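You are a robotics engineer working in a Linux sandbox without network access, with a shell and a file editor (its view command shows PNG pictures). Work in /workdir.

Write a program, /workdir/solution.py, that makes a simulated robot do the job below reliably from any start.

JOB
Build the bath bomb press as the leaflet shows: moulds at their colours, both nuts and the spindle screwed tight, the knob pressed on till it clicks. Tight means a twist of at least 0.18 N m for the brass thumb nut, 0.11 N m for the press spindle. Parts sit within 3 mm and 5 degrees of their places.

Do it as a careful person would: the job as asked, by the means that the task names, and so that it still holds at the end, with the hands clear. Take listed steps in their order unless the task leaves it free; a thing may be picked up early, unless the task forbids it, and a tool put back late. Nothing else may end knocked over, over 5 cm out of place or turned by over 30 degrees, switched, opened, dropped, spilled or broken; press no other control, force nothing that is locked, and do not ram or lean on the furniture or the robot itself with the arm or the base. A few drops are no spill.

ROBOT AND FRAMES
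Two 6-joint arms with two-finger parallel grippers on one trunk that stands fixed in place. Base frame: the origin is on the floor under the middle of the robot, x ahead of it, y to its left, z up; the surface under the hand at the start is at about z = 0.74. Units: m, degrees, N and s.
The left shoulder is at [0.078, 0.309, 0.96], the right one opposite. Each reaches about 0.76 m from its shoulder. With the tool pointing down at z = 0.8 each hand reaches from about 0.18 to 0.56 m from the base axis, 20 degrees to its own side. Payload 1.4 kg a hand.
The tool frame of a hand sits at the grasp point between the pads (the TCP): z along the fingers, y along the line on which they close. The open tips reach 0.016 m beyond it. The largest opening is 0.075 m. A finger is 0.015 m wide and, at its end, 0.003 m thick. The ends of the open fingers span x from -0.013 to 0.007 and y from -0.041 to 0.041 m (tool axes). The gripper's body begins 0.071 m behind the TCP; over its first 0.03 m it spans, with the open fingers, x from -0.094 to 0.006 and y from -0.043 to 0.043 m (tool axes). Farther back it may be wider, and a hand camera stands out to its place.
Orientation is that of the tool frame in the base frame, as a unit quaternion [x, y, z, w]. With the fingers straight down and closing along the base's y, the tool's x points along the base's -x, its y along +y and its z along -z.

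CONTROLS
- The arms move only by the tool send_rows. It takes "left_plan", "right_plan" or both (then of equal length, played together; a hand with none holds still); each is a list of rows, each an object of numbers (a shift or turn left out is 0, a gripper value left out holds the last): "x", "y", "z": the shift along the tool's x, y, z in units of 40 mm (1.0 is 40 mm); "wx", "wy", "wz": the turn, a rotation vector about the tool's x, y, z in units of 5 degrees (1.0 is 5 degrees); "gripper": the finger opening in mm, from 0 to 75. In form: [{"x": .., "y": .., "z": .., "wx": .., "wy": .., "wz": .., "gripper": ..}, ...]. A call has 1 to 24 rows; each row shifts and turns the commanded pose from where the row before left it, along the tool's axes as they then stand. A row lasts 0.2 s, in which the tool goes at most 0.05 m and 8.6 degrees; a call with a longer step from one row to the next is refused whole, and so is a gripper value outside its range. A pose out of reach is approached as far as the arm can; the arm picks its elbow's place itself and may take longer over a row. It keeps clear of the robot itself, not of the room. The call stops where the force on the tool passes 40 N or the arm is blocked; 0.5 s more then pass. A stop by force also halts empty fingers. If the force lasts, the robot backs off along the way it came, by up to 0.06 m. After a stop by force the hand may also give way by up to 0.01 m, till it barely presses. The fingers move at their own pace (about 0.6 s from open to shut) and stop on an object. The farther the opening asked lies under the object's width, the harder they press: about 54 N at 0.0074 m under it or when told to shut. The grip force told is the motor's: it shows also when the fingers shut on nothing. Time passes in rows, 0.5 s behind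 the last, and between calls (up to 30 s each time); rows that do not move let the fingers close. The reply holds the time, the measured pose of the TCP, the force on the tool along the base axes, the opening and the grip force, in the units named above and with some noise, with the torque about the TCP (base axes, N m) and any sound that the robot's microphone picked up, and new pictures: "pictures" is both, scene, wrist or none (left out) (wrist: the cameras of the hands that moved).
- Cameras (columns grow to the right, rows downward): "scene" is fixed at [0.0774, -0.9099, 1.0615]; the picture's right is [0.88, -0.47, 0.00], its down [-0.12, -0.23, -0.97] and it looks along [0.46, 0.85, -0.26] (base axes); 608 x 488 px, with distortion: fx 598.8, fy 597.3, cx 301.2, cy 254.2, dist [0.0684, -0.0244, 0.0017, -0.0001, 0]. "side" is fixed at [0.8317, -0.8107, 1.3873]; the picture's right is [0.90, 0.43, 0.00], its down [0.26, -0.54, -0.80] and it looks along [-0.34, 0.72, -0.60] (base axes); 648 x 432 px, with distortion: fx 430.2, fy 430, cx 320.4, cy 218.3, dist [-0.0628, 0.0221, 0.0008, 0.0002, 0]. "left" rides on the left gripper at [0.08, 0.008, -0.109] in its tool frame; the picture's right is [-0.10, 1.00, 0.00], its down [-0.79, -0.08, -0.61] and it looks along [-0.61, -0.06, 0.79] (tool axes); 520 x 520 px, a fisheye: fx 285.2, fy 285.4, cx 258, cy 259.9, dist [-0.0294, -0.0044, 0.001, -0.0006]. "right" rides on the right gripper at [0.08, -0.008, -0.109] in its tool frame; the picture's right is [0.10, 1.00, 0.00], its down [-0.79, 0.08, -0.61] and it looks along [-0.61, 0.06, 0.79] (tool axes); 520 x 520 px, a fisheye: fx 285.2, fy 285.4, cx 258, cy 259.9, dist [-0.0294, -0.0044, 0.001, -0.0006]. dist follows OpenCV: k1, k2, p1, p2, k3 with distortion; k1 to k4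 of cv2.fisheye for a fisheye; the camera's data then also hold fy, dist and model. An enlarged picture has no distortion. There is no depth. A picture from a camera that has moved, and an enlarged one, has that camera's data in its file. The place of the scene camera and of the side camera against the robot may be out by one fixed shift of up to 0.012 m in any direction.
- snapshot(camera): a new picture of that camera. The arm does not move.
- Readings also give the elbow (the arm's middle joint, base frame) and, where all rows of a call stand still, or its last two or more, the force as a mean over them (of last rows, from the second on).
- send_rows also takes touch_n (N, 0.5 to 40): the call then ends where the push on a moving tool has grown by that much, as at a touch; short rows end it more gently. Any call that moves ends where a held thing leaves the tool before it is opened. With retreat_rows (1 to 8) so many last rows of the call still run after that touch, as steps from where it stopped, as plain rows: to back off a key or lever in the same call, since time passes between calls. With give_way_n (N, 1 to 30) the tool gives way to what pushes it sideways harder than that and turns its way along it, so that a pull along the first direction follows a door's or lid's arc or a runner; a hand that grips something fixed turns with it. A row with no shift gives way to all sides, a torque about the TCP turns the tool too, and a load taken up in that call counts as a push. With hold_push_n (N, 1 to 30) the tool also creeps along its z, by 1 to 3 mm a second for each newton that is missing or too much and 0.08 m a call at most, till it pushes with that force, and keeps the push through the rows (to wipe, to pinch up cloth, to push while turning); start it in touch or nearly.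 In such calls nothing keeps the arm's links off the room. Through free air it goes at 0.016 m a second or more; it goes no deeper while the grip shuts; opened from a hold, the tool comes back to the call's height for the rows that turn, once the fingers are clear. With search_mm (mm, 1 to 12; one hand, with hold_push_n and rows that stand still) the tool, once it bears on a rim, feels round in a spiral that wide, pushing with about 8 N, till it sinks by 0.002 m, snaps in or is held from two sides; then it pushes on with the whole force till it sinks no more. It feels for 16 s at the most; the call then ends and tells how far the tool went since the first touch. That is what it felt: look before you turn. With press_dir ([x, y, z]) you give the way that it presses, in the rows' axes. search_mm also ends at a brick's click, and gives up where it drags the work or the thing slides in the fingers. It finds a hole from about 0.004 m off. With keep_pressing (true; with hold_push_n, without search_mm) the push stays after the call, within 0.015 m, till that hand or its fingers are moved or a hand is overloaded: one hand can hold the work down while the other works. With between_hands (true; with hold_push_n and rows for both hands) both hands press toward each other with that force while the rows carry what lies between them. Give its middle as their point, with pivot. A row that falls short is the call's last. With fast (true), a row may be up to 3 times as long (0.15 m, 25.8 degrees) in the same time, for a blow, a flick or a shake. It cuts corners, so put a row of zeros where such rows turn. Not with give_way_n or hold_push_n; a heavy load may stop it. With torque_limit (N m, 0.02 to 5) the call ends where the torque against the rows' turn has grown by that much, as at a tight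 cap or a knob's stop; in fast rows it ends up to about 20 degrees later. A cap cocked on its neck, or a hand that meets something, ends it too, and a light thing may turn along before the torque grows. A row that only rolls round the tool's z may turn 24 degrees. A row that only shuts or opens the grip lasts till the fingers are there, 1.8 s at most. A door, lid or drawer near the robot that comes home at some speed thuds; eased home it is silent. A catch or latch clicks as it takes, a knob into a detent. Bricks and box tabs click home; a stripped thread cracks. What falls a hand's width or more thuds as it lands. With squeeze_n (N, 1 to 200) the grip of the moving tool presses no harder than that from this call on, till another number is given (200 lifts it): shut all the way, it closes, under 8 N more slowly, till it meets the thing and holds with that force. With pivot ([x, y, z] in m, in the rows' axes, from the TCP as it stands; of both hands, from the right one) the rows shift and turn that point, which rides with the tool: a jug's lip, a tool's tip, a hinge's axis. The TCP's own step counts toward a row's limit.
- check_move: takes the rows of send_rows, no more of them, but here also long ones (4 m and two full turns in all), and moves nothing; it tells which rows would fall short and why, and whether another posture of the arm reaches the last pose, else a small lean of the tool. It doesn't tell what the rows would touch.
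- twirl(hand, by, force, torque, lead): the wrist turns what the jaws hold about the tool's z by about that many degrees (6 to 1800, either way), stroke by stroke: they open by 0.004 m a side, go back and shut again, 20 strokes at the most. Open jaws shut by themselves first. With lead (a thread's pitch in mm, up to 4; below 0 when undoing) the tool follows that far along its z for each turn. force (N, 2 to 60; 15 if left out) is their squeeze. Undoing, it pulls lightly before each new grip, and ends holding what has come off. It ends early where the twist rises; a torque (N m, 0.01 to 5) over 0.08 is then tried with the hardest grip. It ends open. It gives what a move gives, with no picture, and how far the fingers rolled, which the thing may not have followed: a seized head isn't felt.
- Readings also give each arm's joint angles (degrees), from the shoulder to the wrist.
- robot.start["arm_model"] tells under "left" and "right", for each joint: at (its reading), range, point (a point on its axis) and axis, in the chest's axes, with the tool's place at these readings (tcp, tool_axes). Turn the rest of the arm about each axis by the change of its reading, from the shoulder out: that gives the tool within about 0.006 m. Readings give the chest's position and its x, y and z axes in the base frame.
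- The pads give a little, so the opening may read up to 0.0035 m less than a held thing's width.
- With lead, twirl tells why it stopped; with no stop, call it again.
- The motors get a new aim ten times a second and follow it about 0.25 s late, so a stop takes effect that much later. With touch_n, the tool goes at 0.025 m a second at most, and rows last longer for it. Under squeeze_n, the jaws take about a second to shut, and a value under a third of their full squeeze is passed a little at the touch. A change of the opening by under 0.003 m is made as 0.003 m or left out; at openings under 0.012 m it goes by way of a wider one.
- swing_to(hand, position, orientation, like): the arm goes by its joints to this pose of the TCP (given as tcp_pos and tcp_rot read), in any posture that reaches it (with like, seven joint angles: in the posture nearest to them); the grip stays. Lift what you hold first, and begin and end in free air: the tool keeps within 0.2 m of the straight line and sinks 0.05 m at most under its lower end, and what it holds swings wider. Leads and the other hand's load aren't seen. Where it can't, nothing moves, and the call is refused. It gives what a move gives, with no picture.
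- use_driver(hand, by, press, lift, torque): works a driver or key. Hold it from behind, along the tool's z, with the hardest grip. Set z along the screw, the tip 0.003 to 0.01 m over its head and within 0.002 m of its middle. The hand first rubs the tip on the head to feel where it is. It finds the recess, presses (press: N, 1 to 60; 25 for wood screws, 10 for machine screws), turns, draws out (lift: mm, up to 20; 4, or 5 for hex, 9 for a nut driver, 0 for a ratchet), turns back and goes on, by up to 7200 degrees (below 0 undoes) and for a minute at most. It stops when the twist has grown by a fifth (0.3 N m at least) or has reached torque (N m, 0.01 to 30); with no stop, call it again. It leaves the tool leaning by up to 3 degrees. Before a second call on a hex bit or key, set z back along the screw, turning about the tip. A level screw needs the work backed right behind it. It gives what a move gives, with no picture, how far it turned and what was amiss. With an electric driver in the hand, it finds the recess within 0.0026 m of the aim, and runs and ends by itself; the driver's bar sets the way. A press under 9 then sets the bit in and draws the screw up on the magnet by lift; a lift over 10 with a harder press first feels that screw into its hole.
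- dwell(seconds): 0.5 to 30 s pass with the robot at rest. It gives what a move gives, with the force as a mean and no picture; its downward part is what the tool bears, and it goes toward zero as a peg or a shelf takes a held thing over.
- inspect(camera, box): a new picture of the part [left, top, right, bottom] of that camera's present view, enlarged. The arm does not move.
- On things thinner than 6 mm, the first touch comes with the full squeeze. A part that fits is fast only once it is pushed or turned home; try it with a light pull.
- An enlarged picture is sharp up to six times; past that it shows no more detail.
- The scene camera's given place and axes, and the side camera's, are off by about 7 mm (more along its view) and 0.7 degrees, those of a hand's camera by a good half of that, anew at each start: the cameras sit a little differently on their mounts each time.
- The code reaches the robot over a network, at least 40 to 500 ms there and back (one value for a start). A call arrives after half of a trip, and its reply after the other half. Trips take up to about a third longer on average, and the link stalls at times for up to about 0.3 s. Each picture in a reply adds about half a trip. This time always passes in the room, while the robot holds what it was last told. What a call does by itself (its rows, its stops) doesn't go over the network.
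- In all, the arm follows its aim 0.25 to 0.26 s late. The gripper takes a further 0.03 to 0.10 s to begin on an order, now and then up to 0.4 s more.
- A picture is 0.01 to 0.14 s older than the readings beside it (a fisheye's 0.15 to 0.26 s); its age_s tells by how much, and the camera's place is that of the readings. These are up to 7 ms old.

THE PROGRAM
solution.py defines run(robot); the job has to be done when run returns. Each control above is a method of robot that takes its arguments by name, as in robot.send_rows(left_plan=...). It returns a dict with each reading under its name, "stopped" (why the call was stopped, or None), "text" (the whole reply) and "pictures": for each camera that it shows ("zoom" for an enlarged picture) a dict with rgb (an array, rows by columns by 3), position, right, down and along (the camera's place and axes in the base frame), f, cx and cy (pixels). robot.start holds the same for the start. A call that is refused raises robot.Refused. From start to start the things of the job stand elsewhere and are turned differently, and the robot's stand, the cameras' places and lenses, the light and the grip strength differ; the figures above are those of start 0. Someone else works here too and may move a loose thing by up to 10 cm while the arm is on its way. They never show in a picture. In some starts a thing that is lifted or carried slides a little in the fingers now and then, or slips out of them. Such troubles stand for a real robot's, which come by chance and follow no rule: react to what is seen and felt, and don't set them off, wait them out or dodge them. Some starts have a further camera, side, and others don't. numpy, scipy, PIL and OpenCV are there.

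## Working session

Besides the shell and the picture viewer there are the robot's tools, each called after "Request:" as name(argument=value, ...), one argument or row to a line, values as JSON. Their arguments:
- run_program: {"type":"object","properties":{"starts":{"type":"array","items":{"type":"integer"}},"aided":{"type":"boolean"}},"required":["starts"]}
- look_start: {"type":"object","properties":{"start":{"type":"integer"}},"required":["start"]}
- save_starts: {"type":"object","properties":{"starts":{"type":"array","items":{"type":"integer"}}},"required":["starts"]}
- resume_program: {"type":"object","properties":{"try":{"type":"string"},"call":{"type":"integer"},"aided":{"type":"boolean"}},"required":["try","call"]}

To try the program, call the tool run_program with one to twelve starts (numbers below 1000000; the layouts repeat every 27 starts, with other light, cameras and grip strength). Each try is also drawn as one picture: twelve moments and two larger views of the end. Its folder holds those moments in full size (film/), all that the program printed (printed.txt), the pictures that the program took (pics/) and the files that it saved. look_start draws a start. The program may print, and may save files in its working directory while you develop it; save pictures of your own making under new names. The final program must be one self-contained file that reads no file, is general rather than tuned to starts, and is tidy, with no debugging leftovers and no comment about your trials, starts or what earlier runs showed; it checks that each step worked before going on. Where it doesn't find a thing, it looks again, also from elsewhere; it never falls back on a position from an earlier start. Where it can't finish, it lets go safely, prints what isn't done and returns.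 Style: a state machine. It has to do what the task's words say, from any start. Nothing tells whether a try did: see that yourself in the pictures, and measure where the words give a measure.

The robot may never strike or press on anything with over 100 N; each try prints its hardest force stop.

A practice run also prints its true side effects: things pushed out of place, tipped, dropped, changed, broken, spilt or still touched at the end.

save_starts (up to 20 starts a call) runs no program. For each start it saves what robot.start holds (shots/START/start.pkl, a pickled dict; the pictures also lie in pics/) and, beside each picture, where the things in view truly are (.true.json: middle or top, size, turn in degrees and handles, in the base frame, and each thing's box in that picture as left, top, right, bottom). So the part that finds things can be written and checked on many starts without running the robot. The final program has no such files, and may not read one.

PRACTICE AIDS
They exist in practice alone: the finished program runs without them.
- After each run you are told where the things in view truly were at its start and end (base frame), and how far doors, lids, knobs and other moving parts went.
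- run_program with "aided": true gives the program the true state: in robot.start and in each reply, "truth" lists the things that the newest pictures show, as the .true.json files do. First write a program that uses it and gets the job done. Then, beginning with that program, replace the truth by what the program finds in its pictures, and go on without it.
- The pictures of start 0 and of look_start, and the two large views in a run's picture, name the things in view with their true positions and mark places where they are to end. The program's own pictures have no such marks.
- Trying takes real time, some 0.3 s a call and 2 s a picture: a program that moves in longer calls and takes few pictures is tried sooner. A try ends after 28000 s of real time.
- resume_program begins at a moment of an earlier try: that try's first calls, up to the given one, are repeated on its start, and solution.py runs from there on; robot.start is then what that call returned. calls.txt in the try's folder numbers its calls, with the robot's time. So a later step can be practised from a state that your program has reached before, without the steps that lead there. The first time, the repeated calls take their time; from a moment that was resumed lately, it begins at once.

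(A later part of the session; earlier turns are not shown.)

```bash
cd /workdir; cat src/p2_shape.py src/p2_parts.py
```

```text
# ---------------------------------------------------------------- shapes

class Shape:
    """A thing's edges, coloured spots and solids in its own frame, given in millimetres."""

    def __init__(self, mass=0.0, round=False, reversible=False):
        self.mass, self.round, self.reversible = mass, round, reversible
        self.edges = np.zeros((0, 6))
        self.spots = np.zeros((0, 3))
        self.colours = np.zeros(0, int)
        self.sides, self.tubes, self.hulls = [], [], []
        self.cloud = np.zeros((0, 3))

    def line(self, *corners, spacing=8):
        for a, b in itertools.pairwise(np.array(corners, float)):
            count = max(2, int(norm(b - a) / spacing + 0.5))
            points = a + (b - a) * ((np.arange(count) + 0.8) / (count + 0.6))[:, None]
            self.edges = np.vstack([self.edges, np.hstack([points * MM, np.tile(unit(b - a), (count, 1))])])

    def rectangle(self, x0, x1, y0, y1, z, spacing=8):
        self.line((x0, y0, z), (x1, y0, z), (x1, y1, z), (x0, y1, z), (x0, y0, z), spacing=spacing)

    def ring(self, radius, z, x=0, y=0):
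        points = circle(radius, z, x, y, int(12 + radius))
        along = unit(np.roll(points, -1, 0) - np.roll(points, 1, 0))
        self.edges = np.vstack([self.edges, np.hstack([points * MM, along])])

    def paint(self, colour, points):
        self.spots = np.vstack([self.spots, np.array(points) * MM])
        self.colours = np.append(self.colours, [COLOURS.index(colour)] * len(points))

    def hull(self, corners):
        hull = ConvexHull(np.array(corners, float) * MM)
        self.hulls.append(np.unique(hull.equations.round(6), axis=0))
        for face, others in enumerate(hull.neighbors):
            for k, other in enumerate(others):
                if other > face and hull.equations[face, :3] @ hull.equations[other, :3] < 0.98:
                    a, b = hull.points[np.delete(hull.simplices[face], k)]
                    self.cloud = np.vstack([self.cloud, np.linspace(a, b, 2 + int(norm(b - a) / (12 * MM)))])

    def box(self, x0, x1, y0, y1, z0, z1, outlined=True):
        self.hull(list(itertools.product((x0, x1), (y0, y1), (z0, z1))))
        for z in (z0, z1) * outlined:
            self.rectangle(x0, x1, y0, y1, z)

    def tube(self, radius, z0, z1, x=0, y=0, bore=0, outlined=True):
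        self.tubes.append(np.array([x, y, bore, radius, z0, z1]) * MM)
        rings = [circle(radius, z, x, y, 6 + int(radius / 3)) for z in np.linspace(z0, z1, 2 + int((z1 - z0) / 15))]
        self.cloud = np.vstack([self.cloud, np.vstack(rings) * MM])
        if outlined:
            self.sides.append(self.tubes[-1])

    @cached_property
    def middle(self):
        return (self.cloud.min(0) + self.cloud.max(0)) / 2

    @cached_property
    def radius(self):
        return norm(self.cloud - self.middle).max()

    def outline(self, eye):
        """Points on the edges, with the edges' directions, and on the flanks as seen from eye."""
        found = [self.edges]
        for x, y, _, radius, z0, z1 in self.sides:
            count = 2 + int((z1 - z0) / (7 * MM))
            heights = z0 + (z1 - z0) * (np.arange(count) + 0.8) / (count + 0.6)
            half = np.arccos(min(radius / norm(eye[:2] - (x, y)), 1))
            for angle in bearing(eye[:2] - (x, y)) + np.array([-half, half]):
                found.append([[x + radius * np.cos(angle), y + radius * np.sin(angle), z, 0, 0, 1] for z in heights])
        return np.vstack(found)

    def hides(self, points, eye, grow):
        """Which points the solids, grown by so much, hide from eye."""
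        rays, hidden = eye - points + 1e-9, np.zeros(len(points), bool)
        for planes in self.hulls:
            slope = rays @ planes[:, :3].T
            cut = (grow - planes[:, 3] - points @ planes[:, :3].T) / slope
            hidden |= np.where(slope > 0, cut, 1).min(1, initial=1) > np.where(slope < 0, cut, 0).max(1, initial=0)
        flat = np.square(rays[:, :2]).sum(1)
        for x, y, bore, radius, z0, z1 in self.tubes:
            ends = np.sort((np.array([z0 - grow, z1 + grow]) - points[:, 2:]) / rays[:, 2:])
            out = points[:, :2] - (x, y)
            nearest = -(out * rays[:, :2]).sum(1) / flat
            passing = np.square(out).sum(1) - nearest ** 2 * flat
            outer, inner = (np.sqrt(np.maximum(r * r - passing, 0) / flat) for r in (radius + grow, max(bore - grow, 0)))
            enter = np.maximum(np.maximum(ends[:, 0], 0), nearest - outer)
            leave = np.minimum(np.minimum(ends[:, 1], 1), nearest + outer)
            hidden |= (leave > enter) & ((enter < nearest - inner) | (leave > nearest + inner))
        return hidden

    def gap(self, points):
        """The points' distances from the solids; negative inside."""
        gaps = [(points @ planes[:, :3].T + planes[:, 3]).max(1) for planes in self.hulls]
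        for x, y, _, radius, z0, z1 in self.tubes:
            gaps.append(np.maximum(norm(points[:, :2] - (x, y)) - radius, abs(points[:, 2] - (z0 + z1) / 2) - (z1 - z0) / 2))
        return np.min(gaps, 0)


def circle(radius, z, x=0, y=0, count=12):
    angles = (np.arange(count) + 0.5) * 2 * np.pi / count
    return np.column_stack([x + radius * np.cos(angles), y + radius * np.sin(angles), np.full(count, z)])


def grid(*axes):
    return np.array(list(itertools.product(*axes)), float)


# ---------------------------------------------------------------- the kit

TABLE = 0.740
POCKETS = {'pink': 78, 'yellow': 0, 'teal': -78}
POST = 137.0
DIM = dict(th=16.6, xo=5.3, pr=28.3, r1=5.9, r2=3.9, h1=97.4, h2=120, lx=-42.3, lw=8, ll=22,
           Lr=21.9, Lf=5, Lo=27, Lh=30, Ur=21.9, Uf=9.5, Uo=27, Uh=35.3, So=27.4, Si=23.9, Sh=52,
           To=10.5, Ti=6.6, Th=63, Nr=14.5, Nz=5.3, Nt=15, Nq=14.2, Nh=4.2, Nb=9, Ph=6.7, Hh=4.6, Hc=6.3, py=137.0,
           Kr=27.9, Kv=24.2, Kz=10.5, Kt=24, Kq=1.7, Kb=12, Xr=4.6, Xa=23, Xb=35, Xc=51, Xd=61, XR=14, Xs=4,
           Cx=85.5, Cy=110.3, Ch=11, Qx=39.6, Qy=-65, Qw=18, Qh=43.5, Gx=39, Gy=70, Gr=4, Gh=19.4, Bx=59.5, By=172.7, Bh=11, Ry=90, Cw=2.7, Bw=2.7, Mx=129.5, My=129.5, Mh=11, Mw=2.7)


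def base_shape(th, xo, pr, r1, r2, h1, h2, lx, lw, ll, py, bx=48, **_):
    shape = Shape(0.35)
    shape.box(-bx - xo, bx - xo, -160, 160, -th, 0)
    for colour, y in POCKETS.items():
        shape.ring(pr, 0, y=y)
        shape.rectangle(lx - lw, lx + lw, y - ll, y + ll, 0)
        shape.paint(colour, grid((lx - 4, lx + 4), (y - 15, y - 5, y + 5, y + 15), [0]))
    for y in (-py, py):
        shape.tube(r1, 0, h1, y=y)
        shape.tube(r2, h1, h2, y=y)
        shape.ring(r1, h1, y=y)
        shape.ring(r2 - 0.5, h2, y=y)
    return shape


def lower_shape(colour, Lr, Lf, Lo, Lh, **_):
    shape = Shape(0.04, round=True)
    shape.tube(Lo, 0, Lf, outlined=False)
    shape.tube(Lr, Lf, Lh)
    for radius, z in (Lo, 0), (Lo, Lf), (Lr, Lh):
        shape.ring(radius, z)
    shape.paint(colour, np.vstack([circle(16, Lh), circle(Lr + 2, Lf)]))
    return shape


def upper_shape(colour, Ur, Uf, Uo, Uh, **_):
    shape = Shape(0.05, round=True)
    shape.tube(Ur, 0, Uh - Uf)
    shape.tube(Uo, Uh - Uf, Uh)
    for radius, z in (Ur, 0), (Uo, Uh - Uf), (Uo, Uh):
        shape.ring(radius, z)
    shape.paint(colour, np.vstack([circle(23, Uh), circle(Ur + 1, 10)]))
    return shape


def pipe_shape(colour, radius, bore, height):
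    shape = Shape(0.03, round=True, reversible=True)
    shape.tube(radius, 0, height, bore=bore)
    for r, z in (radius, 0), (radius, height), (bore, height):
        shape.ring(r, z)
    shape.paint(colour, np.vstack([circle((radius + bore) / 2, height), circle(radius + 0.1, 0.4 * height), circle(radius + 0.1, 0.8 * height)]))
    return shape


def nut_shape(Nr, Nz, Nt, Nq, Nh, Nb, **_):
    shape = Shape(0.06, round=True)
    shape.tube(Nb, 0, Nz, outlined=False)
    shape.tube(Nr, Nz, Nt - 1)
    shape.tube(Nq, Nt - 1, Nt, outlined=False)
    for radius, z in (Nr, Nz), (Nq, Nt), (Nh, Nt):
        shape.ring(radius, z)
    shape.paint('brass', circle(10, Nt))
    return shape


def slab_shape(colour, half, height, holes):
    shape = Shape(0.36, reversible=True)
    shape.box(-half, half, -155, 155, 0, height)
    for y, radius in holes:
        shape.ring(radius, height, y=y)
    shape.paint(colour, grid((-0.6 * half, 0.6 * half), (-149, -110, -70, -25, 25, 70, 110, 149), [height]))
    return shape


def spindle_shape(Xr, Xa, Xb, Xc, Xd, XR, Xs, **_):
    shape = Shape(0.1, round=True)
    shape.tube(Xr, 0, Xa)
    shape.tube(Xr + 1, Xa, Xb, outlined=False)
    shape.tube(XR, Xb, Xc)
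    shape.tube(Xs, Xc, Xd)
    for radius, z in (Xr, 0), (XR, Xb), (XR, Xc), (Xs, Xd):
        shape.ring(radius, z)
    shape.paint('steel', circle(9, Xc))
    return shape


def knob_shape(Kr, Kv, Kz, Kt, Kq, Kb, **_):
    shape = Shape(0.03, round=True)
    shape.tube(Kb, 0, Kz, outlined=False)
    shape.tube(Kv - 0.5, Kz, Kt, outlined=False)
    angles = np.linspace(0, 2 * np.pi, 25)
    radius = (Kr + Kv) / 2 + (Kr - Kv) / 2 * np.cos(6 * angles)
    for inset, z in (0, Kz), (0, Kt - Kq), (Kq, Kt):
        shape.line(*np.column_stack([(radius - inset) * np.cos(angles), (radius - inset) * np.sin(angles), 0 * angles + z]))
    shape.paint('black', circle(17, Kt))
    return shape


def tray_shape(colour, x, y, height, wall=4):
    shape = Shape()
    shape.box(-x, x, -y, y, 0, 3.5, outlined=False)
    for side in (1, -1):
        shape.box(side * x, side * (x - wall), -y, y, 0, height - 1, outlined=False)
        shape.box(-x, x, side * y, side * (y - wall), 0, height - 1, outlined=False)
        for inset, z in (0, 0.3), (0, height - 1), (wall, height - 1):
            shape.line((side * (x - inset), 14 - y, z), (side * (x - inset), y - 14, z), spacing=14)
            shape.line((14 - x, side * (y - inset), z), (x - 14, side * (y - inset), z), spacing=14)
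    shape.paint(colour, grid(np.linspace(10 - x, x - 10, 4), np.linspace(10 - y, y - 10, 6), [4]))
    return shape


def cream_tray_shape(Cx, Cy, Ch, Qx, Qy, Qw, Qh, Gx, Gy, Gr, Gh, **_):
    shape = tray_shape('cream', Cx, Cy, Ch, _['Cw'])
    shape.box(Qx - Qw, Qx + Qw, Qy - Qw, Qy + Qw, 4, Qh)
    shape.ring(6.5, Qh, Qx, Qy)
    for y in (Gy, Gy - 60):
        shape.tube(Gr, 4, Gh, Gx, y)
        shape.ring(Gr, Gh, Gx, y)
    return shape


def blue_tray_shape(Bx, By, Bh, Ry, **_):
    shape = tray_shape('blue', Bx, By, Bh, _['Bw'])
    for y in (-Ry, Ry):
        shape.box(4 - Bx, Bx - 4, y - 4, y + 4, 4, 15.5, outlined=False)
        shape.rectangle(4 - Bx, Bx - 4, y - 4, y + 4, 16)
    return shape


@lru_cache(200)
def hand_shape(opening, with_camera=True):
    shape = Shape()
    for side in (1, -1):
        def finger(*corners):
            return (np.array(corners) + (0, opening / MM / 2, 0)) * (1, side, 1)
        shape.line(*finger((7.06, 2.62, 14.82), (7.07, 7.39, -12.33), (7.2, 20.79, -44.88)), spacing=3)
        shape.line(*finger((6.02, 0.02, 15.44), (-6.44, -0.42, 13.21), (-53.08, 1.99, -40.99)), spacing=6)
        waist = [(7, 0, -12), (7, 7.4, -12), (-29, 0, -12), (-29, 7.4, -12)]
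        shape.hull(finger(*grid([7], (0, 3), [15.5]), *grid([-7], (0, 3), [13.2]), *waist))
        shape.hull(finger(*grid((7, -60), (0, 21), [-45]), *grid((7, -80), (0, 26), [-60]), *waist))
    shape.box(-94, 7, -63, 63, -71, -58, outlined=False)
    shape.box(-94, 7, -46, 46, -105, -71, outlined=False)
    shape.tube(36, -240, -105, x=-44, outlined=False)
    if with_camera:
        shape.box(69, 107, -23, 23, -139, -100, outlined=False)
        shape.box(-15, 69, -14, 14, -127, -113, outlined=False)
    return shape


def kit(d=DIM):
    shapes = {'black tray': tray_shape('black', d['Mx'], d['My'], d['Mh'], d['Mw']), 'cream tray': cream_tray_shape(**d), 'blue tray': blue_tray_shape(**d), 'base': base_shape(**d), 'spindle': spindle_shape(**d), 'knob': knob_shape(**d), 'nut': nut_shape(**d),
              'sleeve': pipe_shape('white', d['So'], d['Si'], d['Sh']), 'tube': pipe_shape('black', d['To'], d['Ti'], d['Th']),
              'plate': slab_shape('steel', 22, 10, [(-d['py'], d['Ph']), (d['py'], d['Ph'])]),
              'bar': slab_shape('red', 15, 14, [(-d['py'], d['Hh']), (0, d['Hc']), (d['py'], d['Hh'])])}
    for colour in POCKETS:
        shapes[colour + ' lower mould'] = lower_shape(colour, **d)
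        shapes[colour + ' upper mould'] = upper_shape(colour, **d)
    return shapes


SHAPES = kit()
```

```bash
cd /workdir; cat src/p3_arm.py src/p5_plan.py
```

```text
# ---------------------------------------------------------------- arms

JOINTS = [0, 1, 3, 4, 5, 6]
LINK_MASS = np.array([0, 1.4, 1.0, 0.45, 0.4, 0.7])
FLEX = np.array([0, 0.04, 0.2, 0.4, 1.5, 0]) * DEG
FRICTION = np.array([0.11, 0.25, 0.21, 0.18, 0.13, 0.13]) * DEG


class Arm:
    """One arm: its joints as read and as commanded, and where its tool truly is.

    errors holds joint offsets, link flex per N m, drift with posture, and the stand's twist.
    """

    def __init__(self, start, side):
        model, chest = start['arm_model'][side], np.array(start['chest position'])
        self.side = side
        self.rest = np.radians(model['at'])[JOINTS]
        self.limits = np.radians(model['range'])[JOINTS]
        self.points = np.array(model['point'])[JOINTS] + chest
        self.axes = unit(np.array(model['axis'])[JOINTS])
        self.skews = np.array([skew(axis) for axis in self.axes])
        self.rest_tool = pose(Rotation.from_matrix(np.transpose(model['tool_axes'])).as_matrix(),
                              np.array(model['tcp']) + chest)
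        self.errors = np.concatenate([np.zeros(6), FLEX, np.zeros(12)])
        self.held = None
        self.read(start)
        self.seen_from = self.q
        self.relax()

    def relax(self):
        """Takes the command to lie where the arm is."""
        self.aim, self.goal, self.sense = self.q, self.q, np.zeros(6)

    def read(self, reply):
        self.reading = pose(Rotation.from_quat(reply[self.side + '_tcp_rot']).as_matrix(),
                            reply[self.side + '_tcp_pos'])
        self.q = self.joints_for(self.reading, np.radians(reply[self.side + '_joint angles'])[JOINTS],
                                 margin=-0.2)[0]
        self.opening = reply[self.side + '_grip_width']
        self.twist = reply[self.side + '_ft_torque'][2]

    def chain(self, q):
        """The tool's pose and each joint's axis and place at these angles."""
        angle = (q - self.rest)[:, None, None]
        links = np.tile(np.eye(4), (6, 1, 1))
        links[:, :3, :3] += np.sin(angle) * self.skews + (1 - np.cos(angle)) * self.skews @ self.skews
        links[:, :3, 3] = self.points - np.einsum('jab,jb->ja', links[:, :3, :3], self.points)
        for j in range(1, 6):
            links[j] = links[j - 1] @ links[j]
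        axes = np.einsum('jab,jb->ja', links[:, :3, :3], self.axes)
        points = np.einsum('jab,jb->ja', links[:, :3, :3], self.points) + links[:, :3, 3]
        return links[5] @ self.rest_tool, axes, points

    def weight_torques(self, q):
        tool, axes, points = self.chain(q)
        middles = np.vstack([(points[:4] + points[1:5]) / 2, points[5], carry(tool, np.array([-0.04, 0, -0.1]))])
        load = self.held.shape.mass if self.held else 0.0
        mass = np.cumsum(LINK_MASS[::-1])[::-1] + load
        moment = np.cumsum((LINK_MASS[:, None] * middles)[::-1], 0)[::-1] + load * tool[:3, 3]
        lever = moment - mass[:, None] * points
        return 9.81 * (axes[:, 1] * lever[:, 0] - axes[:, 0] * lever[:, 1])

    def bend(self, q):
        return self.errors[:6] + self.errors[6:12] * self.weight_torques(q) + self.errors[12:18]

    def pose(self, q=None):
        q = self.q if q is None else q
        return from_twist(self.errors[18:]) @ self.chain(q + self.bend(q))[0]

    def jacobian(self, size):
        _, axes, points = self.chain(self.q + self.bend(self.q))
        screws = adjoint(from_twist(self.errors[18:])) @ np.hstack([np.cross(points, axes), axes]).T
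        result = np.zeros((6, size))
        result[:, self.block] = np.hstack([screws, screws * self.weight_torques(self.q), screws, np.eye(6)])
        return result

    def nudge(self, step):
        self.errors += step

    def joints_for(self, target, q, margin=3 * DEG):
        """Joint angles that put the unbent arm's tool at target, and how far they miss it."""
        for _ in range(30):
            tool, axes, points = self.chain(q)
            miss = np.concatenate([target[:3, 3] - tool[:3, 3], 0.2 * to_twist(target @ inverse(tool))[3:]])
            if norm(miss) < 2e-5:
                break
            slope = np.hstack([np.cross(axes, tool[:3, 3] - points), 0.2 * axes]).T
            step = slope.T @ np.linalg.solve(slope @ slope.T + (1e-6 + 0.02 * miss @ miss) * np.eye(6), miss)
            q = np.clip(q + step * min(1, 0.5 / abs(step).max()), self.limits[:, 0] + margin, self.limits[:, 1] - margin)
        return q, norm(miss)

    def solve(self, target, q=None):
        """Readings at which the tool is truly at target; None if that is out of easy reach."""
        target = inverse(from_twist(self.errors[18:])) @ target
        wrist = carry(target @ inverse(self.rest_tool), self.points[5])
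        if norm(wrist - self.points[1]) > 0.6:
            return None
        bent, miss = self.joints_for(target, self.rest if q is None else q, margin=-5 * DEG)
        q = bent - self.bend(bent - self.errors[:6])
        return q if miss < 0.1 * MM and self.ease(q) > 0 else None

    def ease(self, q):
        """How far the joints are from their limits and the elbow from being stretched."""
        return min((q - self.limits[:, 0]).min() - 2 * DEG, (self.limits[:, 1] - q).min() - 2 * DEG, q[2] - 30 * DEG)

    def rows(self, path):
        """Rows that take the joints through these angles, one row each.

        The command (aim) runs ahead of each joint (goal) by its friction, the way that it turns (sense).
        """
        rows, before = [], self.chain(self.aim)[0]
        for q in path:
            sense = np.clip(self.sense + (q - self.goal) / (0.04 * DEG), -1, 1)
            self.aim = self.aim + q - self.goal + FRICTION * (sense - self.sense)
            self.goal, self.sense, after = q, sense, self.chain(self.aim)[0]
            step = to_twist(inverse(before) @ after) / spread(40, 5)
            rows.append(dict(zip(('x', 'y', 'z', 'wx', 'wy', 'wz'), step.tolist())))
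            before = after
        return rows

    def lengths(self, path):
        """How far the tool goes on each leg of a path, turns counted in."""
        tools = [self.chain(q)[0] for q in path]
        steps = np.array([to_twist(inverse(a) @ b) for a, b in itertools.pairwise(tools)])
        return np.maximum(norm(steps[:, :3]), 0.33 * norm(steps[:, 3:]))

    def spaced(self, corners, shares):
        """The joints at these shares of a path's length, and that length."""
        path = np.vstack([np.linspace(a, b, 2 + int(abs(b - a).max() / (8 * DEG))) for a, b in itertools.pairwise(corners)])
        marks = np.append(0, np.cumsum(self.lengths(path) + 1e-7))
        return np.column_stack([np.interp(shares * marks[-1], marks, joint) for joint in path.T]), marks[-1]


# ---------------------------------------------------------------- planning

FAR = 30 * MM


class Room:
    """What an arm must keep clear of: the table, the things and the other hand."""

    def __init__(self, world, arm, but=()):
        placed = [(thing.pose(), thing.shape) for thing in world.things if thing is not arm.held and thing not in but]
        placed += [(other.pose(), hand_shape(other.opening)) for other in world.arms if other not in (arm, *but)]
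        clouds = [carry(place, shape.cloud) for place, shape in placed]
        self.solids = [(inverse(place), shape) for place, shape in placed]
        self.cloud = np.vstack(clouds)
        self.low = np.array([cloud.min(0) for cloud in clouds]) - FAR
        self.high = np.array([cloud.max(0) for cloud in clouds]) + FAR

    def gaps(self, place, shape, floor=TABLE):
        """Points on or near a shape at this place, and how much room there is at each."""
        own = carry(place, shape.cloud)
        gaps = np.minimum(own[:, 2] - floor, FAR)
        for k in np.flatnonzero(((own.max(0) > self.low) & (own.min(0) < self.high)).all(1)):
            near = ((own > self.low[k]) & (own < self.high[k])).all(1)
            local, other = self.solids[k]
            gaps[near] = np.minimum(gaps[near], other.gap(carry(local, own[near])))
        others = self.cloud[((self.cloud > own.min(0) - FAR) & (self.cloud < own.max(0) + FAR)).all(1)]
        return np.vstack([own, others]), np.append(gaps, shape.gap(carry(inverse(place), others)))

    def clear(self, place, shape):
        """Whether a part at this place would lie on the bare table, well away from all else."""
        return self.gaps(shift(-5 * MM * Z) @ place, shape, floor=-1)[1].min() > 25 * MM

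    def margin(self, tool, opening):
        """The hand's room, as a multiple of how far each part of it may stray."""
        points, gaps = self.gaps(tool, hand_shape(opening))
        return (gaps / (2.5 * MM + 0.05 * np.minimum(norm(points - tool[:3, 3]), 0.12))).min()

    def gap(self, arm, q, opening):
        """The least room round the hand and its load."""
        tool = arm.pose(q)
        movers = [(tool, hand_shape(opening))] + ([(tool @ arm.held.local, arm.held.shape)] if arm.held else [])
        return min(self.gaps(*mover)[1].min() for mover in movers)


def raised(arm, q, height):
    """The joints with the tool at least that high, turned as it is, and drawn in as far as needed."""
    tool = arm.pose(q)
    if tool[2, 3] >= height:
        return q
    inward = unit((arm.points[0] - tool[:3, 3]) * (1, 1, 0))
    for pull in np.arange(0, 0.25, 0.02):
        higher = arm.solve(shift(pull * inward + (height - tool[2, 3]) * Z) @ tool, q)
        if higher is not None:
            return higher
    return q


def route(room, arm, goal, opening):
    """The corners of a way to the goal: as low as leaves enough room."""
    ends = [room.gap(arm, q, opening) - 2 * MM for q in (arm.q, goal)]
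    best = -np.inf, None
    for height in (0, 0.86, 0.9, 0.94, 0.97, 1.0, 1.04):
        corners = [arm.q, raised(arm, arm.q, height), raised(arm, goal, height), goal]
        spare = 0
        for (a, b), need in zip(itertools.pairwise(corners), (ends[0], FAR, ends[1])):
            count = int(arm.spaced([a, b], np.zeros(1))[1] / (20 * MM))
            for share in (np.arange(count) + 1) / (count + 1):
                beyond = np.array([share, 1 - share]) * count * 20 * MM
                easing = min(np.array(ends) + 0.3 * beyond) if not height else FAR
                spare = min(spare, room.gap(arm, a + share * (b - a), opening) - min(need, easing, 22 * MM))
        if spare > best[0] + 2 * MM:
            best = spare, corners[1:]
        if spare == 0:
            break
    note('  route', arm.side, round(arm.pose(best[1][0])[2, 3], 3), round(best[0] / MM, 1))  # dev
    return best[1]


@dataclass
class Grip:
    """Where the pads take a part: their height on it, how far ahead of the TCP, and the part's width there."""
    height: float
    ahead: float
    width: float
    lift: float = 15

    def hold(self, heading, tilt, lean=0.0):
        """The tool's pose in the part's frame."""
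        return shift(self.height * MM * Z) @ pose(aimed(heading, tilt, lean)) @ shift(-self.ahead * MM * Z)

    def opening(self):
        return min(self.width + 12, 75) * MM


GRIPS = {'mould': Grip(21, 5.5, 43.8), 'cap': Grip(30.5, 10.5, 54), 'sleeve': Grip(41, 4.5, 54.8), 'tube': Grip(56.5, 9, 21, 22),
         'nut': Grip(10.5, 11.5, 29), 'spindle': Grip(46, 9.5, 28, 44), 'knob': Grip(17, 9.5, 50),
         'plate': Grip(5, 15.5, 44), 'bar': Grip(7, 15.5, 30), 'base': Grip(84, 6, 12)}
TURNS = [pose(turn(angle * DEG * Z)) for angle in range(0, 360, 15)]


def grip_of(name):
    return GRIPS['mould' if 'lower' in name else 'cap' if 'upper' in name else name]


def backed(tool, distance):
    return tool @ shift(-distance * Z)


def turns_of(shape):
    return TURNS if shape.round else TURNS[::12]


def holds_of(name, upright):
    """The ways to hold a part, cheapest first, each with what it costs."""
    grip, holds = grip_of(name), []
    if SHAPES[name].round:
        for tilt in (0, 10, 20, 30, 40, 48, 55) if upright else range(-180, 180, 5):
            holds.append((0.01 * abs(tilt) * upright, grip.hold(0, tilt * DEG)))
    else:
        for tilt, lean, bite in itertools.product((0, -10, -20, -30, 10, 20), range(-35, 36, 5), (9, 7, 5)):
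            edge = grip.width / 2 * abs(np.sin(lean * DEG)) - grip.height * np.cos(lean * DEG)
            holds.append((0.01 * abs(tilt + 8) + 0.02 * abs(lean) + 0.2 * (9 - bite),
                          backed(grip.hold(-90 * DEG, tilt * DEG, lean * DEG), -(edge + bite) * MM)))
    return sorted(holds, key=lambda entry: entry[0])


def stages_of(name):
    """The ways to set a part down over the origin, the handiest first; x points away from the arm that takes it next."""
    upset = sorted(resting_poses(name, True), key=lambda rest: (rest[2, 2] < -0.9, rest[0, 2]))
    return [shift(TABLE * Z)] + [shift(-3 * MM * Z) @ rest for rest in upset[::4] + upset[-1:]]


def best_turn(room, arm, place, hold, opening, rise, turns, roll=0.0):
    """The best way to turn a hold about a part's axis, so that the hand can go straight up by rise.

    Gives its worth, below zero if there is none, and the turn.
    """
    best = -1.0, None
    for spin in turns:
        tool = place @ spin @ hold
        column = [tool, backed(tool, 35 * MM), shift(rise * Z) @ tool]
        q, worth = None, np.inf
        for each in column if tool[2, 2] < -0.3 else ():
            q = arm.solve(each, q)
            worth = -1 if q is None else min(worth, (arm.ease(q) / DEG - 3) / 4)
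            if worth < max(best[0], 0):
                break
        else:
            if q is not None:
                worth = min(worth, 2.5, *(room.margin(each, opening) for each in column))
                best = max(best, (worth - (2 if roll else 0.07) * abs(q[5] - roll), spin), key=lambda choice: choice[0])
    return best


def vantage(world, arm, point, distances=(0.17, 0.21, 0.26, 0.32)):
    """A tool pose that gives a hand's camera a near and free view of a point from above."""
    room, camera = Room(world, arm), arm.camera.local
    screens = [(local, shape) for local, shape in room.solids if shape.gap(carry(local, point[None]))[0] > 3 * MM]
    outward, choices = bearing(point - arm.points[0]), []
    for distance, heading, tilt, across, down in itertools.product(
            distances, range(-90, 91, 30), (-15, 0, 15, 30), (-0.5, 0, 0.5), (-0.7, -0.3)):
        axes = aimed(outward + heading * DEG, tilt * DEG)
        ray = axes @ camera[:3, :3] @ unit(np.array([across, down, 1]))
        cost = distance + 0.2 * (1 + ray[2]) + 0.02 * norm([across, down]) + 1e-4 * abs(heading)
        choices.append((cost, point - distance * ray, axes))
    for _, eye, axes in sorted(choices, key=lambda choice: choice[0]):
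        tool = pose(axes, eye - axes @ camera[:3, 3])
        q = arm.solve(tool)
        if q is not None and arm.ease(q) > 4 * DEG and room.gap(arm, q, arm.opening) > 25 * MM and not any(
                shape.hides(carry(local, point[None]), carry(local, eye), 2 * MM)[0] for local, shape in screens):
            return tool
    return None
```

```bash
cd /workdir; cat src/p4_world.py
```

```text
# ---------------------------------------------------------------- what is known

ARM_DOUBT = np.concatenate([np.array([0.7, 0.7, 0.7, 3.5, 3.5, 3.5, 0, 0.03, 0.1, 0.3, 1.0, 0]) * DEG,
                            np.array([0.05, 0.05, 0.07, 0.12, 0.12, 0.12]) * DEG, spread(18, 1.2)])
DRIFT = slice(12, 18)
SIGHT = 0.38


class Body:
    """A thing or a camera: its pose on its parent, which is an arm, another body or the room."""

    def __init__(self, name, shape, parent, local):
        self.name, self.shape, self.parent, self.local = name, shape, parent, local
        self.fit = None

    def pose(self):
        return self.parent.pose() @ self.local if self.parent else self.local

    def jacobian(self, size):
        result = self.parent.jacobian(size) if self.parent else np.zeros((6, size))
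        result[:, self.block] += adjoint(self.pose())
        return result

    def nudge(self, step):
        self.local = self.local @ from_twist(step)

    def scatter(self, doubt):
        return scatter(self.local, doubt, np.array([0, 0, 8 * MM]) if isinstance(self.parent, Arm) else None)


def scatter(place, doubt, pivot=None):
    """The covariance of a pose that is in doubt along its parent's axes and about a pivot."""
    root = adjoint(inverse(place) @ shift(place[:3, 3] if pivot is None else pivot)) * doubt
    return root @ root.T


@dataclass
class Fit:
    """A thing's pose before a camera, how firmly the picture fixes it, and the share of edges found."""
    placed: np.ndarray
    firmness: np.ndarray
    pull: np.ndarray
    share: float
    colour: float
    count: int
    surprise: float

    def merit(self):
        return self.share * min(1, 0.3 + self.colour) - 0.005 * self.surprise


class World:
    """The filter over both arms, their cameras and all things."""

    def __init__(self, start):
        self.members, self.things, self.cov = [], [], np.zeros((0, 0))
        self.arms = [Arm(start, side) for side in ('left', 'right')]
        for arm in self.arms:
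            picture = start['pictures'][arm.side]
            axes = Rotation.from_matrix(np.transpose([picture[key] for key in ('right', 'down', 'along')])).as_matrix()
            self.enrol(arm, ARM_DOUBT)
            arm.camera = self.enrol(Body('camera', None, arm, inverse(arm.reading) @ pose(axes, picture['position'])),
                                    spread((3, 3, 5), 0.3))
            arm.hand = self.enrol(Body('hand', hand_shape(arm.opening), arm, pose()), np.zeros(6))

    def enrol(self, member, doubt):
        member.block = slice(len(self.cov), len(self.cov) + len(doubt))
        self.cov = np.pad(self.cov, (0, len(doubt)))
        self.members.append(member)
        self.doubt(member, doubt)
        return member

    def doubt(self, member, more):
        self.cov[member.block, member.block] += np.diag(np.square(more))

    def add(self, name, place, cov):
        body = self.enrol(Body(name, SHAPES[name], None, place), np.zeros(6))
        self.cov[body.block, body.block] = cov
        self.things.append(body)
        return body

    def forget(self, body):
        self.things.remove(body)
        self.members.remove(body)
        kept = np.concatenate([np.arange(len(self.cov))[member.block] for member in self.members])
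        self.cov, start = self.cov[np.ix_(kept, kept)], 0
        for member in self.members:
            member.block = slice(start, start + member.block.stop - member.block.start)
            start = member.block.stop

    def loosen(self, body, doubt):
        self.cov[body.block, body.block] += body.scatter(doubt)

    def hand_over(self, body, parent):
        """Gives a body another parent and keeps all that is known of its pose."""
        body.local, slope = self.relation(body, parent)
        body.parent = parent
        self.cov[body.block] = slope @ self.cov
        self.cov[:, body.block] = self.cov @ slope.T

    def relation(self, body, frame):
        """A body's pose in a frame, and how it changes with the filter's state."""
        place, slope = body.pose(), body.jacobian(len(self.cov))
        if frame is None:
            return place, adjoint(inverse(place)) @ slope
        return inverse(frame.pose()) @ place, adjoint(inverse(place)) @ (slope - frame.jacobian(len(self.cov)))

    def learn(self, body, frame, measured, firmness, pull=np.zeros(6)):
        """The iterated Kalman update for a measured pose of body in frame."""
        total = np.zeros(len(self.cov))
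        for _ in range(5):
            placed, slope = self.relation(body, frame)
            link = self.cov @ slope.T
            gain = link @ np.linalg.inv(np.eye(6) + firmness @ slope @ link)
            step = gain @ (firmness @ (slope @ total - to_twist(inverse(measured) @ placed)) + pull) - total
            total += step
            for member in self.members:
                member.nudge(step[member.block])
            if abs(step).max() < 2e-3:
                break
        self.cov -= gain @ firmness @ link.T
        self.cov = (self.cov + self.cov.T) / 2

    def drift(self, arm):
        """Lets the part of an arm's error that depends on its posture fade as the arm moves."""
        kept = np.exp(-norm(arm.q - arm.seen_from) / (30 * DEG) - 0.02)
        block = np.arange(len(self.cov))[arm.block][DRIFT]
        arm.errors[DRIFT] *= kept
        arm.seen_from = arm.q
        self.cov[block] *= kept
        self.cov[:, block] *= kept
        self.cov[block, block] += (1 - kept ** 2) * ARM_DOUBT[DRIFT] ** 2

    def absorb(self, view, arm, watched):
        """Fits the fingers and every thing in view to a picture; each thing keeps its fit.

        watched tells by how much some things may have shifted since they were last seen.
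        """
        self.drift(arm)
        for each in self.arms:
            each.hand.shape = hand_shape(each.opening, each is not arm)
        view.arm, view.q = arm, arm.q
        view.screens = [(inverse(arm.camera.pose()) @ each.hand.pose(), each.hand.shape) for each in self.arms]
        if not arm.held:
            self.match(view, arm.hand)
            view.screens[self.arms.index(arm)] = inverse(arm.camera.local), arm.hand.shape
        eye = arm.camera.pose()[:3, 3]
        for thing in sorted(self.things, key=lambda t: (norm(t.pose()[:3, 3] - eye) + 0.1) / len(t.shape.edges) ** 0.5):
            self.match(view, thing, watched.get(thing))

    def match(self, view, body, slack=None):
        camera, bare = view.arm.camera, body is view.arm.hand
        placed, slope = self.relation(body, camera)
        body.fit = None
        if norm(placed[:3, 3]) > SIGHT + body.shape.radius:
            return
        cov = slope @ self.cov @ slope.T
        screens = [] if bare else view.screens + self.screens(camera.pose(), body)
        body.fit = fit_shape(view, body.shape, placed, cov, screens, bare)
        if slack is not None:
            other = fit_shape(view, body.shape, placed, cov + body.scatter(slack), screens)
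            if other and other.merit() > max(0.45, body.fit.merit() + 0.06 if body.fit else 0):
                note('  shifted', body.name, to_twist(inverse(placed) @ other.placed) / spread(1, 1), body.fit and round(body.fit.merit(), 2), round(other.merit(), 2))  # dev
                self.loosen(body, slack)
                body.fit = other
        if body.fit and body.fit.merit() > 0.4:
            self.learn(body, camera, body.fit.placed, body.fit.firmness, body.fit.pull)

    def screens(self, camera, but=None):
        return [(inverse(camera) @ thing.pose(), thing.shape) for thing in self.things if thing is not but]

    def find(self, names, views, upset=False):
        """Searches the pictures for things that stand about, or that lie upset, and adds those found."""
        for view in views:
            view.eye = view.arm.pose(view.q) @ view.arm.camera.local
        wanted, claims = list(names), []

        def accept(merit, name, place, cov):
            if name in wanted and not self.taken(SHAPES[name], place):
                note('  found', name, round(merit, 2), place[:3, 3] / MM, place[:3, 2])  # dev
                self.add(name, place, cov)
                wanted.remove(name)

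        for name in dict.fromkeys(names):
            shape, rests = SHAPES[name], resting_poses(name, upset)
            leads = [lead for view in views for lead in self.sweep(view, shape, rests, names.count(name) + 2)]
            for place in distinct(leads, 20):
                if name in wanted and not self.taken(shape, place):
                    merit, *where = self.evidence(shape, place, spread(3, (0.5, 0.5, 5 * (upset or not shape.round))), views)
                    if 0.3 < merit < 0.7:
                        merit, *where = max((merit, *where), self.evidence(shape, place, spread((4, 4, 5), 6), views),
                                            key=lambda claim: claim[0])
                    claims.append((merit, name, *where))
                    if merit > 0.7:
                        accept(*claims.pop())
        for claim in sorted(claims, key=lambda claim: -claim[0]):
            if claim[0] > 0.52:
                accept(*claim)

    def sweep(self, view, shape, rests, count):
        """The likeliest places of a shape on the table by one picture, with their rates."""
        leads, screens = [], view.screens + self.screens(view.eye)
        steps = grid(*[np.arange(-28, 29, 4) * MM] * 2, [0])
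        tint = view.chart(2)[8 + shape.colours[0]]
        for tile in grid(np.arange(0.24, 0.75, 0.06), np.arange(-0.69, 0.52, 0.06), [0]):
            for rest in rests if norm(tile + TABLE * Z - view.eye[:3, 3]) < 0.42 else ():
                placed = inverse(view.eye) @ shift(tile) @ rest
                moves = np.hstack([steps @ rest[:3, :3], 0 * steps])
                pixels = view.project(carry(placed, shape.spots[::3] + moves[::2, None, :3]))
                if (view.sample(tint, pixels)[..., 0] * view.inside(pixels)).mean(1).max() < 0.25:
                    continue
                edges, spots, colours = visible(view, shape, placed, screens)
                if len(edges) >= 0.3 * len(shape.edges) and len(spots) >= 4:
                    rates = view.rate(placed, moves, edges[::1 + len(edges) // 90], spots, colours, 2)
                    leads += [(rates[i], shift(tile + steps[i]) @ rest) for i in peaks(steps, rates, 10 * MM, 2, 0.8)]
        free = (lead for lead in sorted(leads, key=lambda lead: -lead[0]) if not self.taken(shape, lead[1]))
        leads = list(itertools.islice(free, 5 * count))
        return [(max(rate for rate, other in leads if other is place), place) for place in distinct(leads, count)]

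    def evidence(self, shape, guess, doubt, views):
        """How well all pictures together bear out a shape near a guess, and its pose and covariance by them."""
        prior = np.linalg.inv(scatter(guess, doubt + 1e-4, carry(guess, shape.middle)))
        place, cov, unsure = guess, np.linalg.inv(prior), spread(1.5, 0.5) ** 2
        for _ in range(2):
            fits = [(view, fit_shape(view, shape, inverse(view.eye) @ place, cov, view.screens + self.screens(view.eye)))
                    for view in views]
            fits = [(view, fit) for view, fit in fits if fit]
            weights = np.array([fit.count / norm(fit.placed[:3, 3]) ** 3 for _, fit in fits])
            merit = weights @ [fit.merit() for _, fit in fits] / (weights.sum() + 1e-9)
            if merit < 0.3:
                break
            firmness, pull = prior.copy(), prior @ to_twist(inverse(place) @ guess)
            for view, fit in fits:
                soften = np.linalg.inv(np.eye(6) + fit.firmness * unsure) * (fit.merit() > 0.8 * merit)
                firmness += soften @ fit.firmness
                pull += soften @ (fit.firmness @ to_twist(inverse(place) @ view.eye @ fit.placed) + fit.pull)
            place, cov = place @ from_twist(np.linalg.solve(firmness, pull)), np.linalg.inv(firmness) + np.diag(unsure)
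        return merit, place, cov

    def taken(self, shape, place):
        """Whether a part at this place would stand well inside another one."""
        core = carry(place, (shape.cloud + shape.middle) / 2)
        return shape.mass and any(other.shape.gap(carry(inverse(other.pose()), core)).min() < -2 * MM
                                  for other in self.things if other.shape.mass
                                  and norm(carry(other.pose(), other.shape.middle) - core[0]) < shape.radius + other.shape.radius)


def distinct(leads, count):
    """The places of the best leads that lie apart."""
    if not leads:
        return []
    rates, places = np.array([rate for rate, _ in leads]), np.array([place[:3, 3] for _, place in leads])
    return [leads[i][1] for i in peaks(places, rates, 6 * MM, count, 0.4)]


def resting_poses(name, upset):
    """The ways a thing may stand on the table over the origin, or else the ways it may lie upset."""
    shape = SHAPES[name]
    if not upset:
        lift = {'plate': 15, 'bar': 15, 'spindle': 4, 'base': 19}.get(name, 2 * bool(shape.mass)) * MM
        yaws = (0, 20, 40) if name == 'knob' else (0,) if shape.round else range(-8, 9, 4)
        return [pose(turn(yaw * DEG * Z), (0, 0, TABLE + lift)) for yaw in yaws]
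    out = norm(shape.cloud[:, :2]) if shape.round else shape.cloud[:, 0]
    hull, rests = ConvexHull(np.column_stack([np.append(out, -out), np.tile(shape.cloud[:, 2], 2)]).round(5)), []
    for (across, up, height), ends in zip(hull.equations, hull.points[hull.simplices]):
        if across > -0.01 and norm(ends[0] - ends[1]) > 9 * MM and not (shape.reversible and up > 0.99):
            lying = pose(turn(np.arctan2(across, -up) * Y), (0, 0, TABLE + 3 * MM - height))
            lying[:2, 3] -= carry(lying, shape.middle)[:2]
            yaws = (0,) if shape.round and abs(up) > 0.99 else range(0, 180 if shape.reversible else 360, 12 if shape.round else 6)
            rests += [pose(turn(yaw * DEG * Z)) @ lying for yaw in yaws]
    return rests


def visible(view, shape, placed, screens, bare=False):
    """The edge points, spots and spots' colours of a shape that the camera should see."""
    eye = inverse(placed)[:3, 3]
    edges = shape.outline(eye)
    points = np.vstack([edges[:, :3], shape.spots])
    ahead = carry(placed, points)
    shown = view.inside(view.project(ahead)) & (ahead[:, 2] > 0.02)
    if shown.any() and not bare:
        shown &= ~shape.hides(points, eye, -0.2 * MM)
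        sight = carry(placed, shape.middle)
        for where, other in screens:
            middle = carry(where, other.middle)
            along = np.clip(middle @ sight / (sight @ sight), 0, 1)
            if norm(middle - along * sight) < other.radius + along * shape.radius + 5 * MM:
                local = inverse(where)
                shown[shown] = ~other.hides(carry(local, ahead[shown]), local[:3, 3], 0.8 * MM)
    return edges[shown[:len(edges)]], shape.spots[shown[len(edges):]], shape.colours[shown[len(edges):]]


def fit_shape(view, shape, placed, cov, screens, bare=False):
    """The best fit of a shape near a pose that is known to cov; None if too little of it shows."""
    cov = cov + np.diag(spread(0.1, 0.02) ** 2)
    seen = visible(view, shape, placed, screens, bare)
    if len(seen[0]) < 20:
        return None
    fits = []
    for move in likely_moves(view, placed, cov, *seen):
        start = placed @ from_twist(move)
        if norm(move[:3]) > 3 * MM:
            seen = visible(view, shape, start, screens, bare)
        if len(seen[0]) >= 20:
            fits.append(refine(view, start, placed, cov, *seen))
    return max(fits, key=Fit.merit, default=None)


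def likely_moves(view, placed, cov, edges, spots, colours):
    """A beam search, coarse to fine, along the ways in which the outline is most in doubt."""
    edges = edges[::1 + len(edges) // 130]
    root = np.linalg.cholesky(cov)
    _, pixels, ways = np.linalg.svd(view.trace(placed, edges)[2] @ root / np.sqrt(len(edges)), full_matrices=False)
    if pixels[0] < 0.8:
        return np.zeros((1, 6))
    step = 1.0
    while np.prod(2 * (3 * pixels // step) + 1) > 8000:
        step *= 2
    beam, reach = np.zeros((1, 6)), 3 * pixels // step
    while step >= 1:
        tries = (beam[:, None] + grid(*(np.arange(-n, n + 1) for n in reach)) * step / (pixels + 1e-9)).reshape(-1, 6)
        rates = view.rate(placed, tries @ ways @ root.T, edges, spots, colours, max(step / 2, 1)) * np.exp(-0.01 * norm(tries) ** 2)
        beam = tries[peaks(tries * pixels, rates, max(1.5 * step, 2.5), 8 if step > 1 else 3, 0.85)]
        step /= 2
        reach = 1 * (2 * pixels > step)
    return beam @ ways @ root.T


def peaks(places, rates, apart, count, floor):
    """Indices of the highest rates that lie apart and reach a share of the best."""
    chosen, free = [], rates >= floor * rates.max()
    while free.any() and len(chosen) < count:
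        chosen.append(np.where(free, rates, -1).argmax())
        free &= norm(places - places[chosen[-1]]) > apart
    return chosen


def refine(view, placed, expected, cov, edges, spots, colours):
    """Draws an outline onto the picture's edges."""
    prior = np.linalg.inv(cov)
    for reach in (3, 2, 1.5):
        pixels, normals, slope = view.trace(placed, edges)
        offsets, strength = view.nearest_edges(pixels, normals, reach)
        trust = np.minimum(strength / 0.5, 1) * (strength > 0.12) / (0.7 ** 2 + (0.4 * MM * norm(slope[:, :3])) ** 2)
        strayed, step = to_twist(inverse(expected) @ placed), np.zeros(6)
        for _ in range(4):
            weighted = slope.T * trust / (1 + ((offsets - slope @ step) / (0.35 * reach)) ** 2)
            step = np.linalg.solve(prior + weighted @ slope, weighted @ offsets - prior @ strayed)
        placed, offsets = placed @ from_twist(step), offsets - slope @ step
    soften = np.linalg.inv(np.eye(6) + weighted @ slope * spread(0.12, 0.05) ** 2)
    shades = np.round(view.project(carry(placed, spots))).astype(int).clip(0, view.size - 1)
    return Fit(placed, soften @ weighted @ slope, soften @ weighted @ offsets,
               share=np.mean((strength > 0.15) * np.exp(-(offsets / 1.1) ** 4)),
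               colour=view.chart(1)[8 + colours, shades[:, 1], shades[:, 0]].mean() if len(spots) else 1.0,
               count=len(edges), surprise=(strayed + step) @ prior @ (strayed + step))
```

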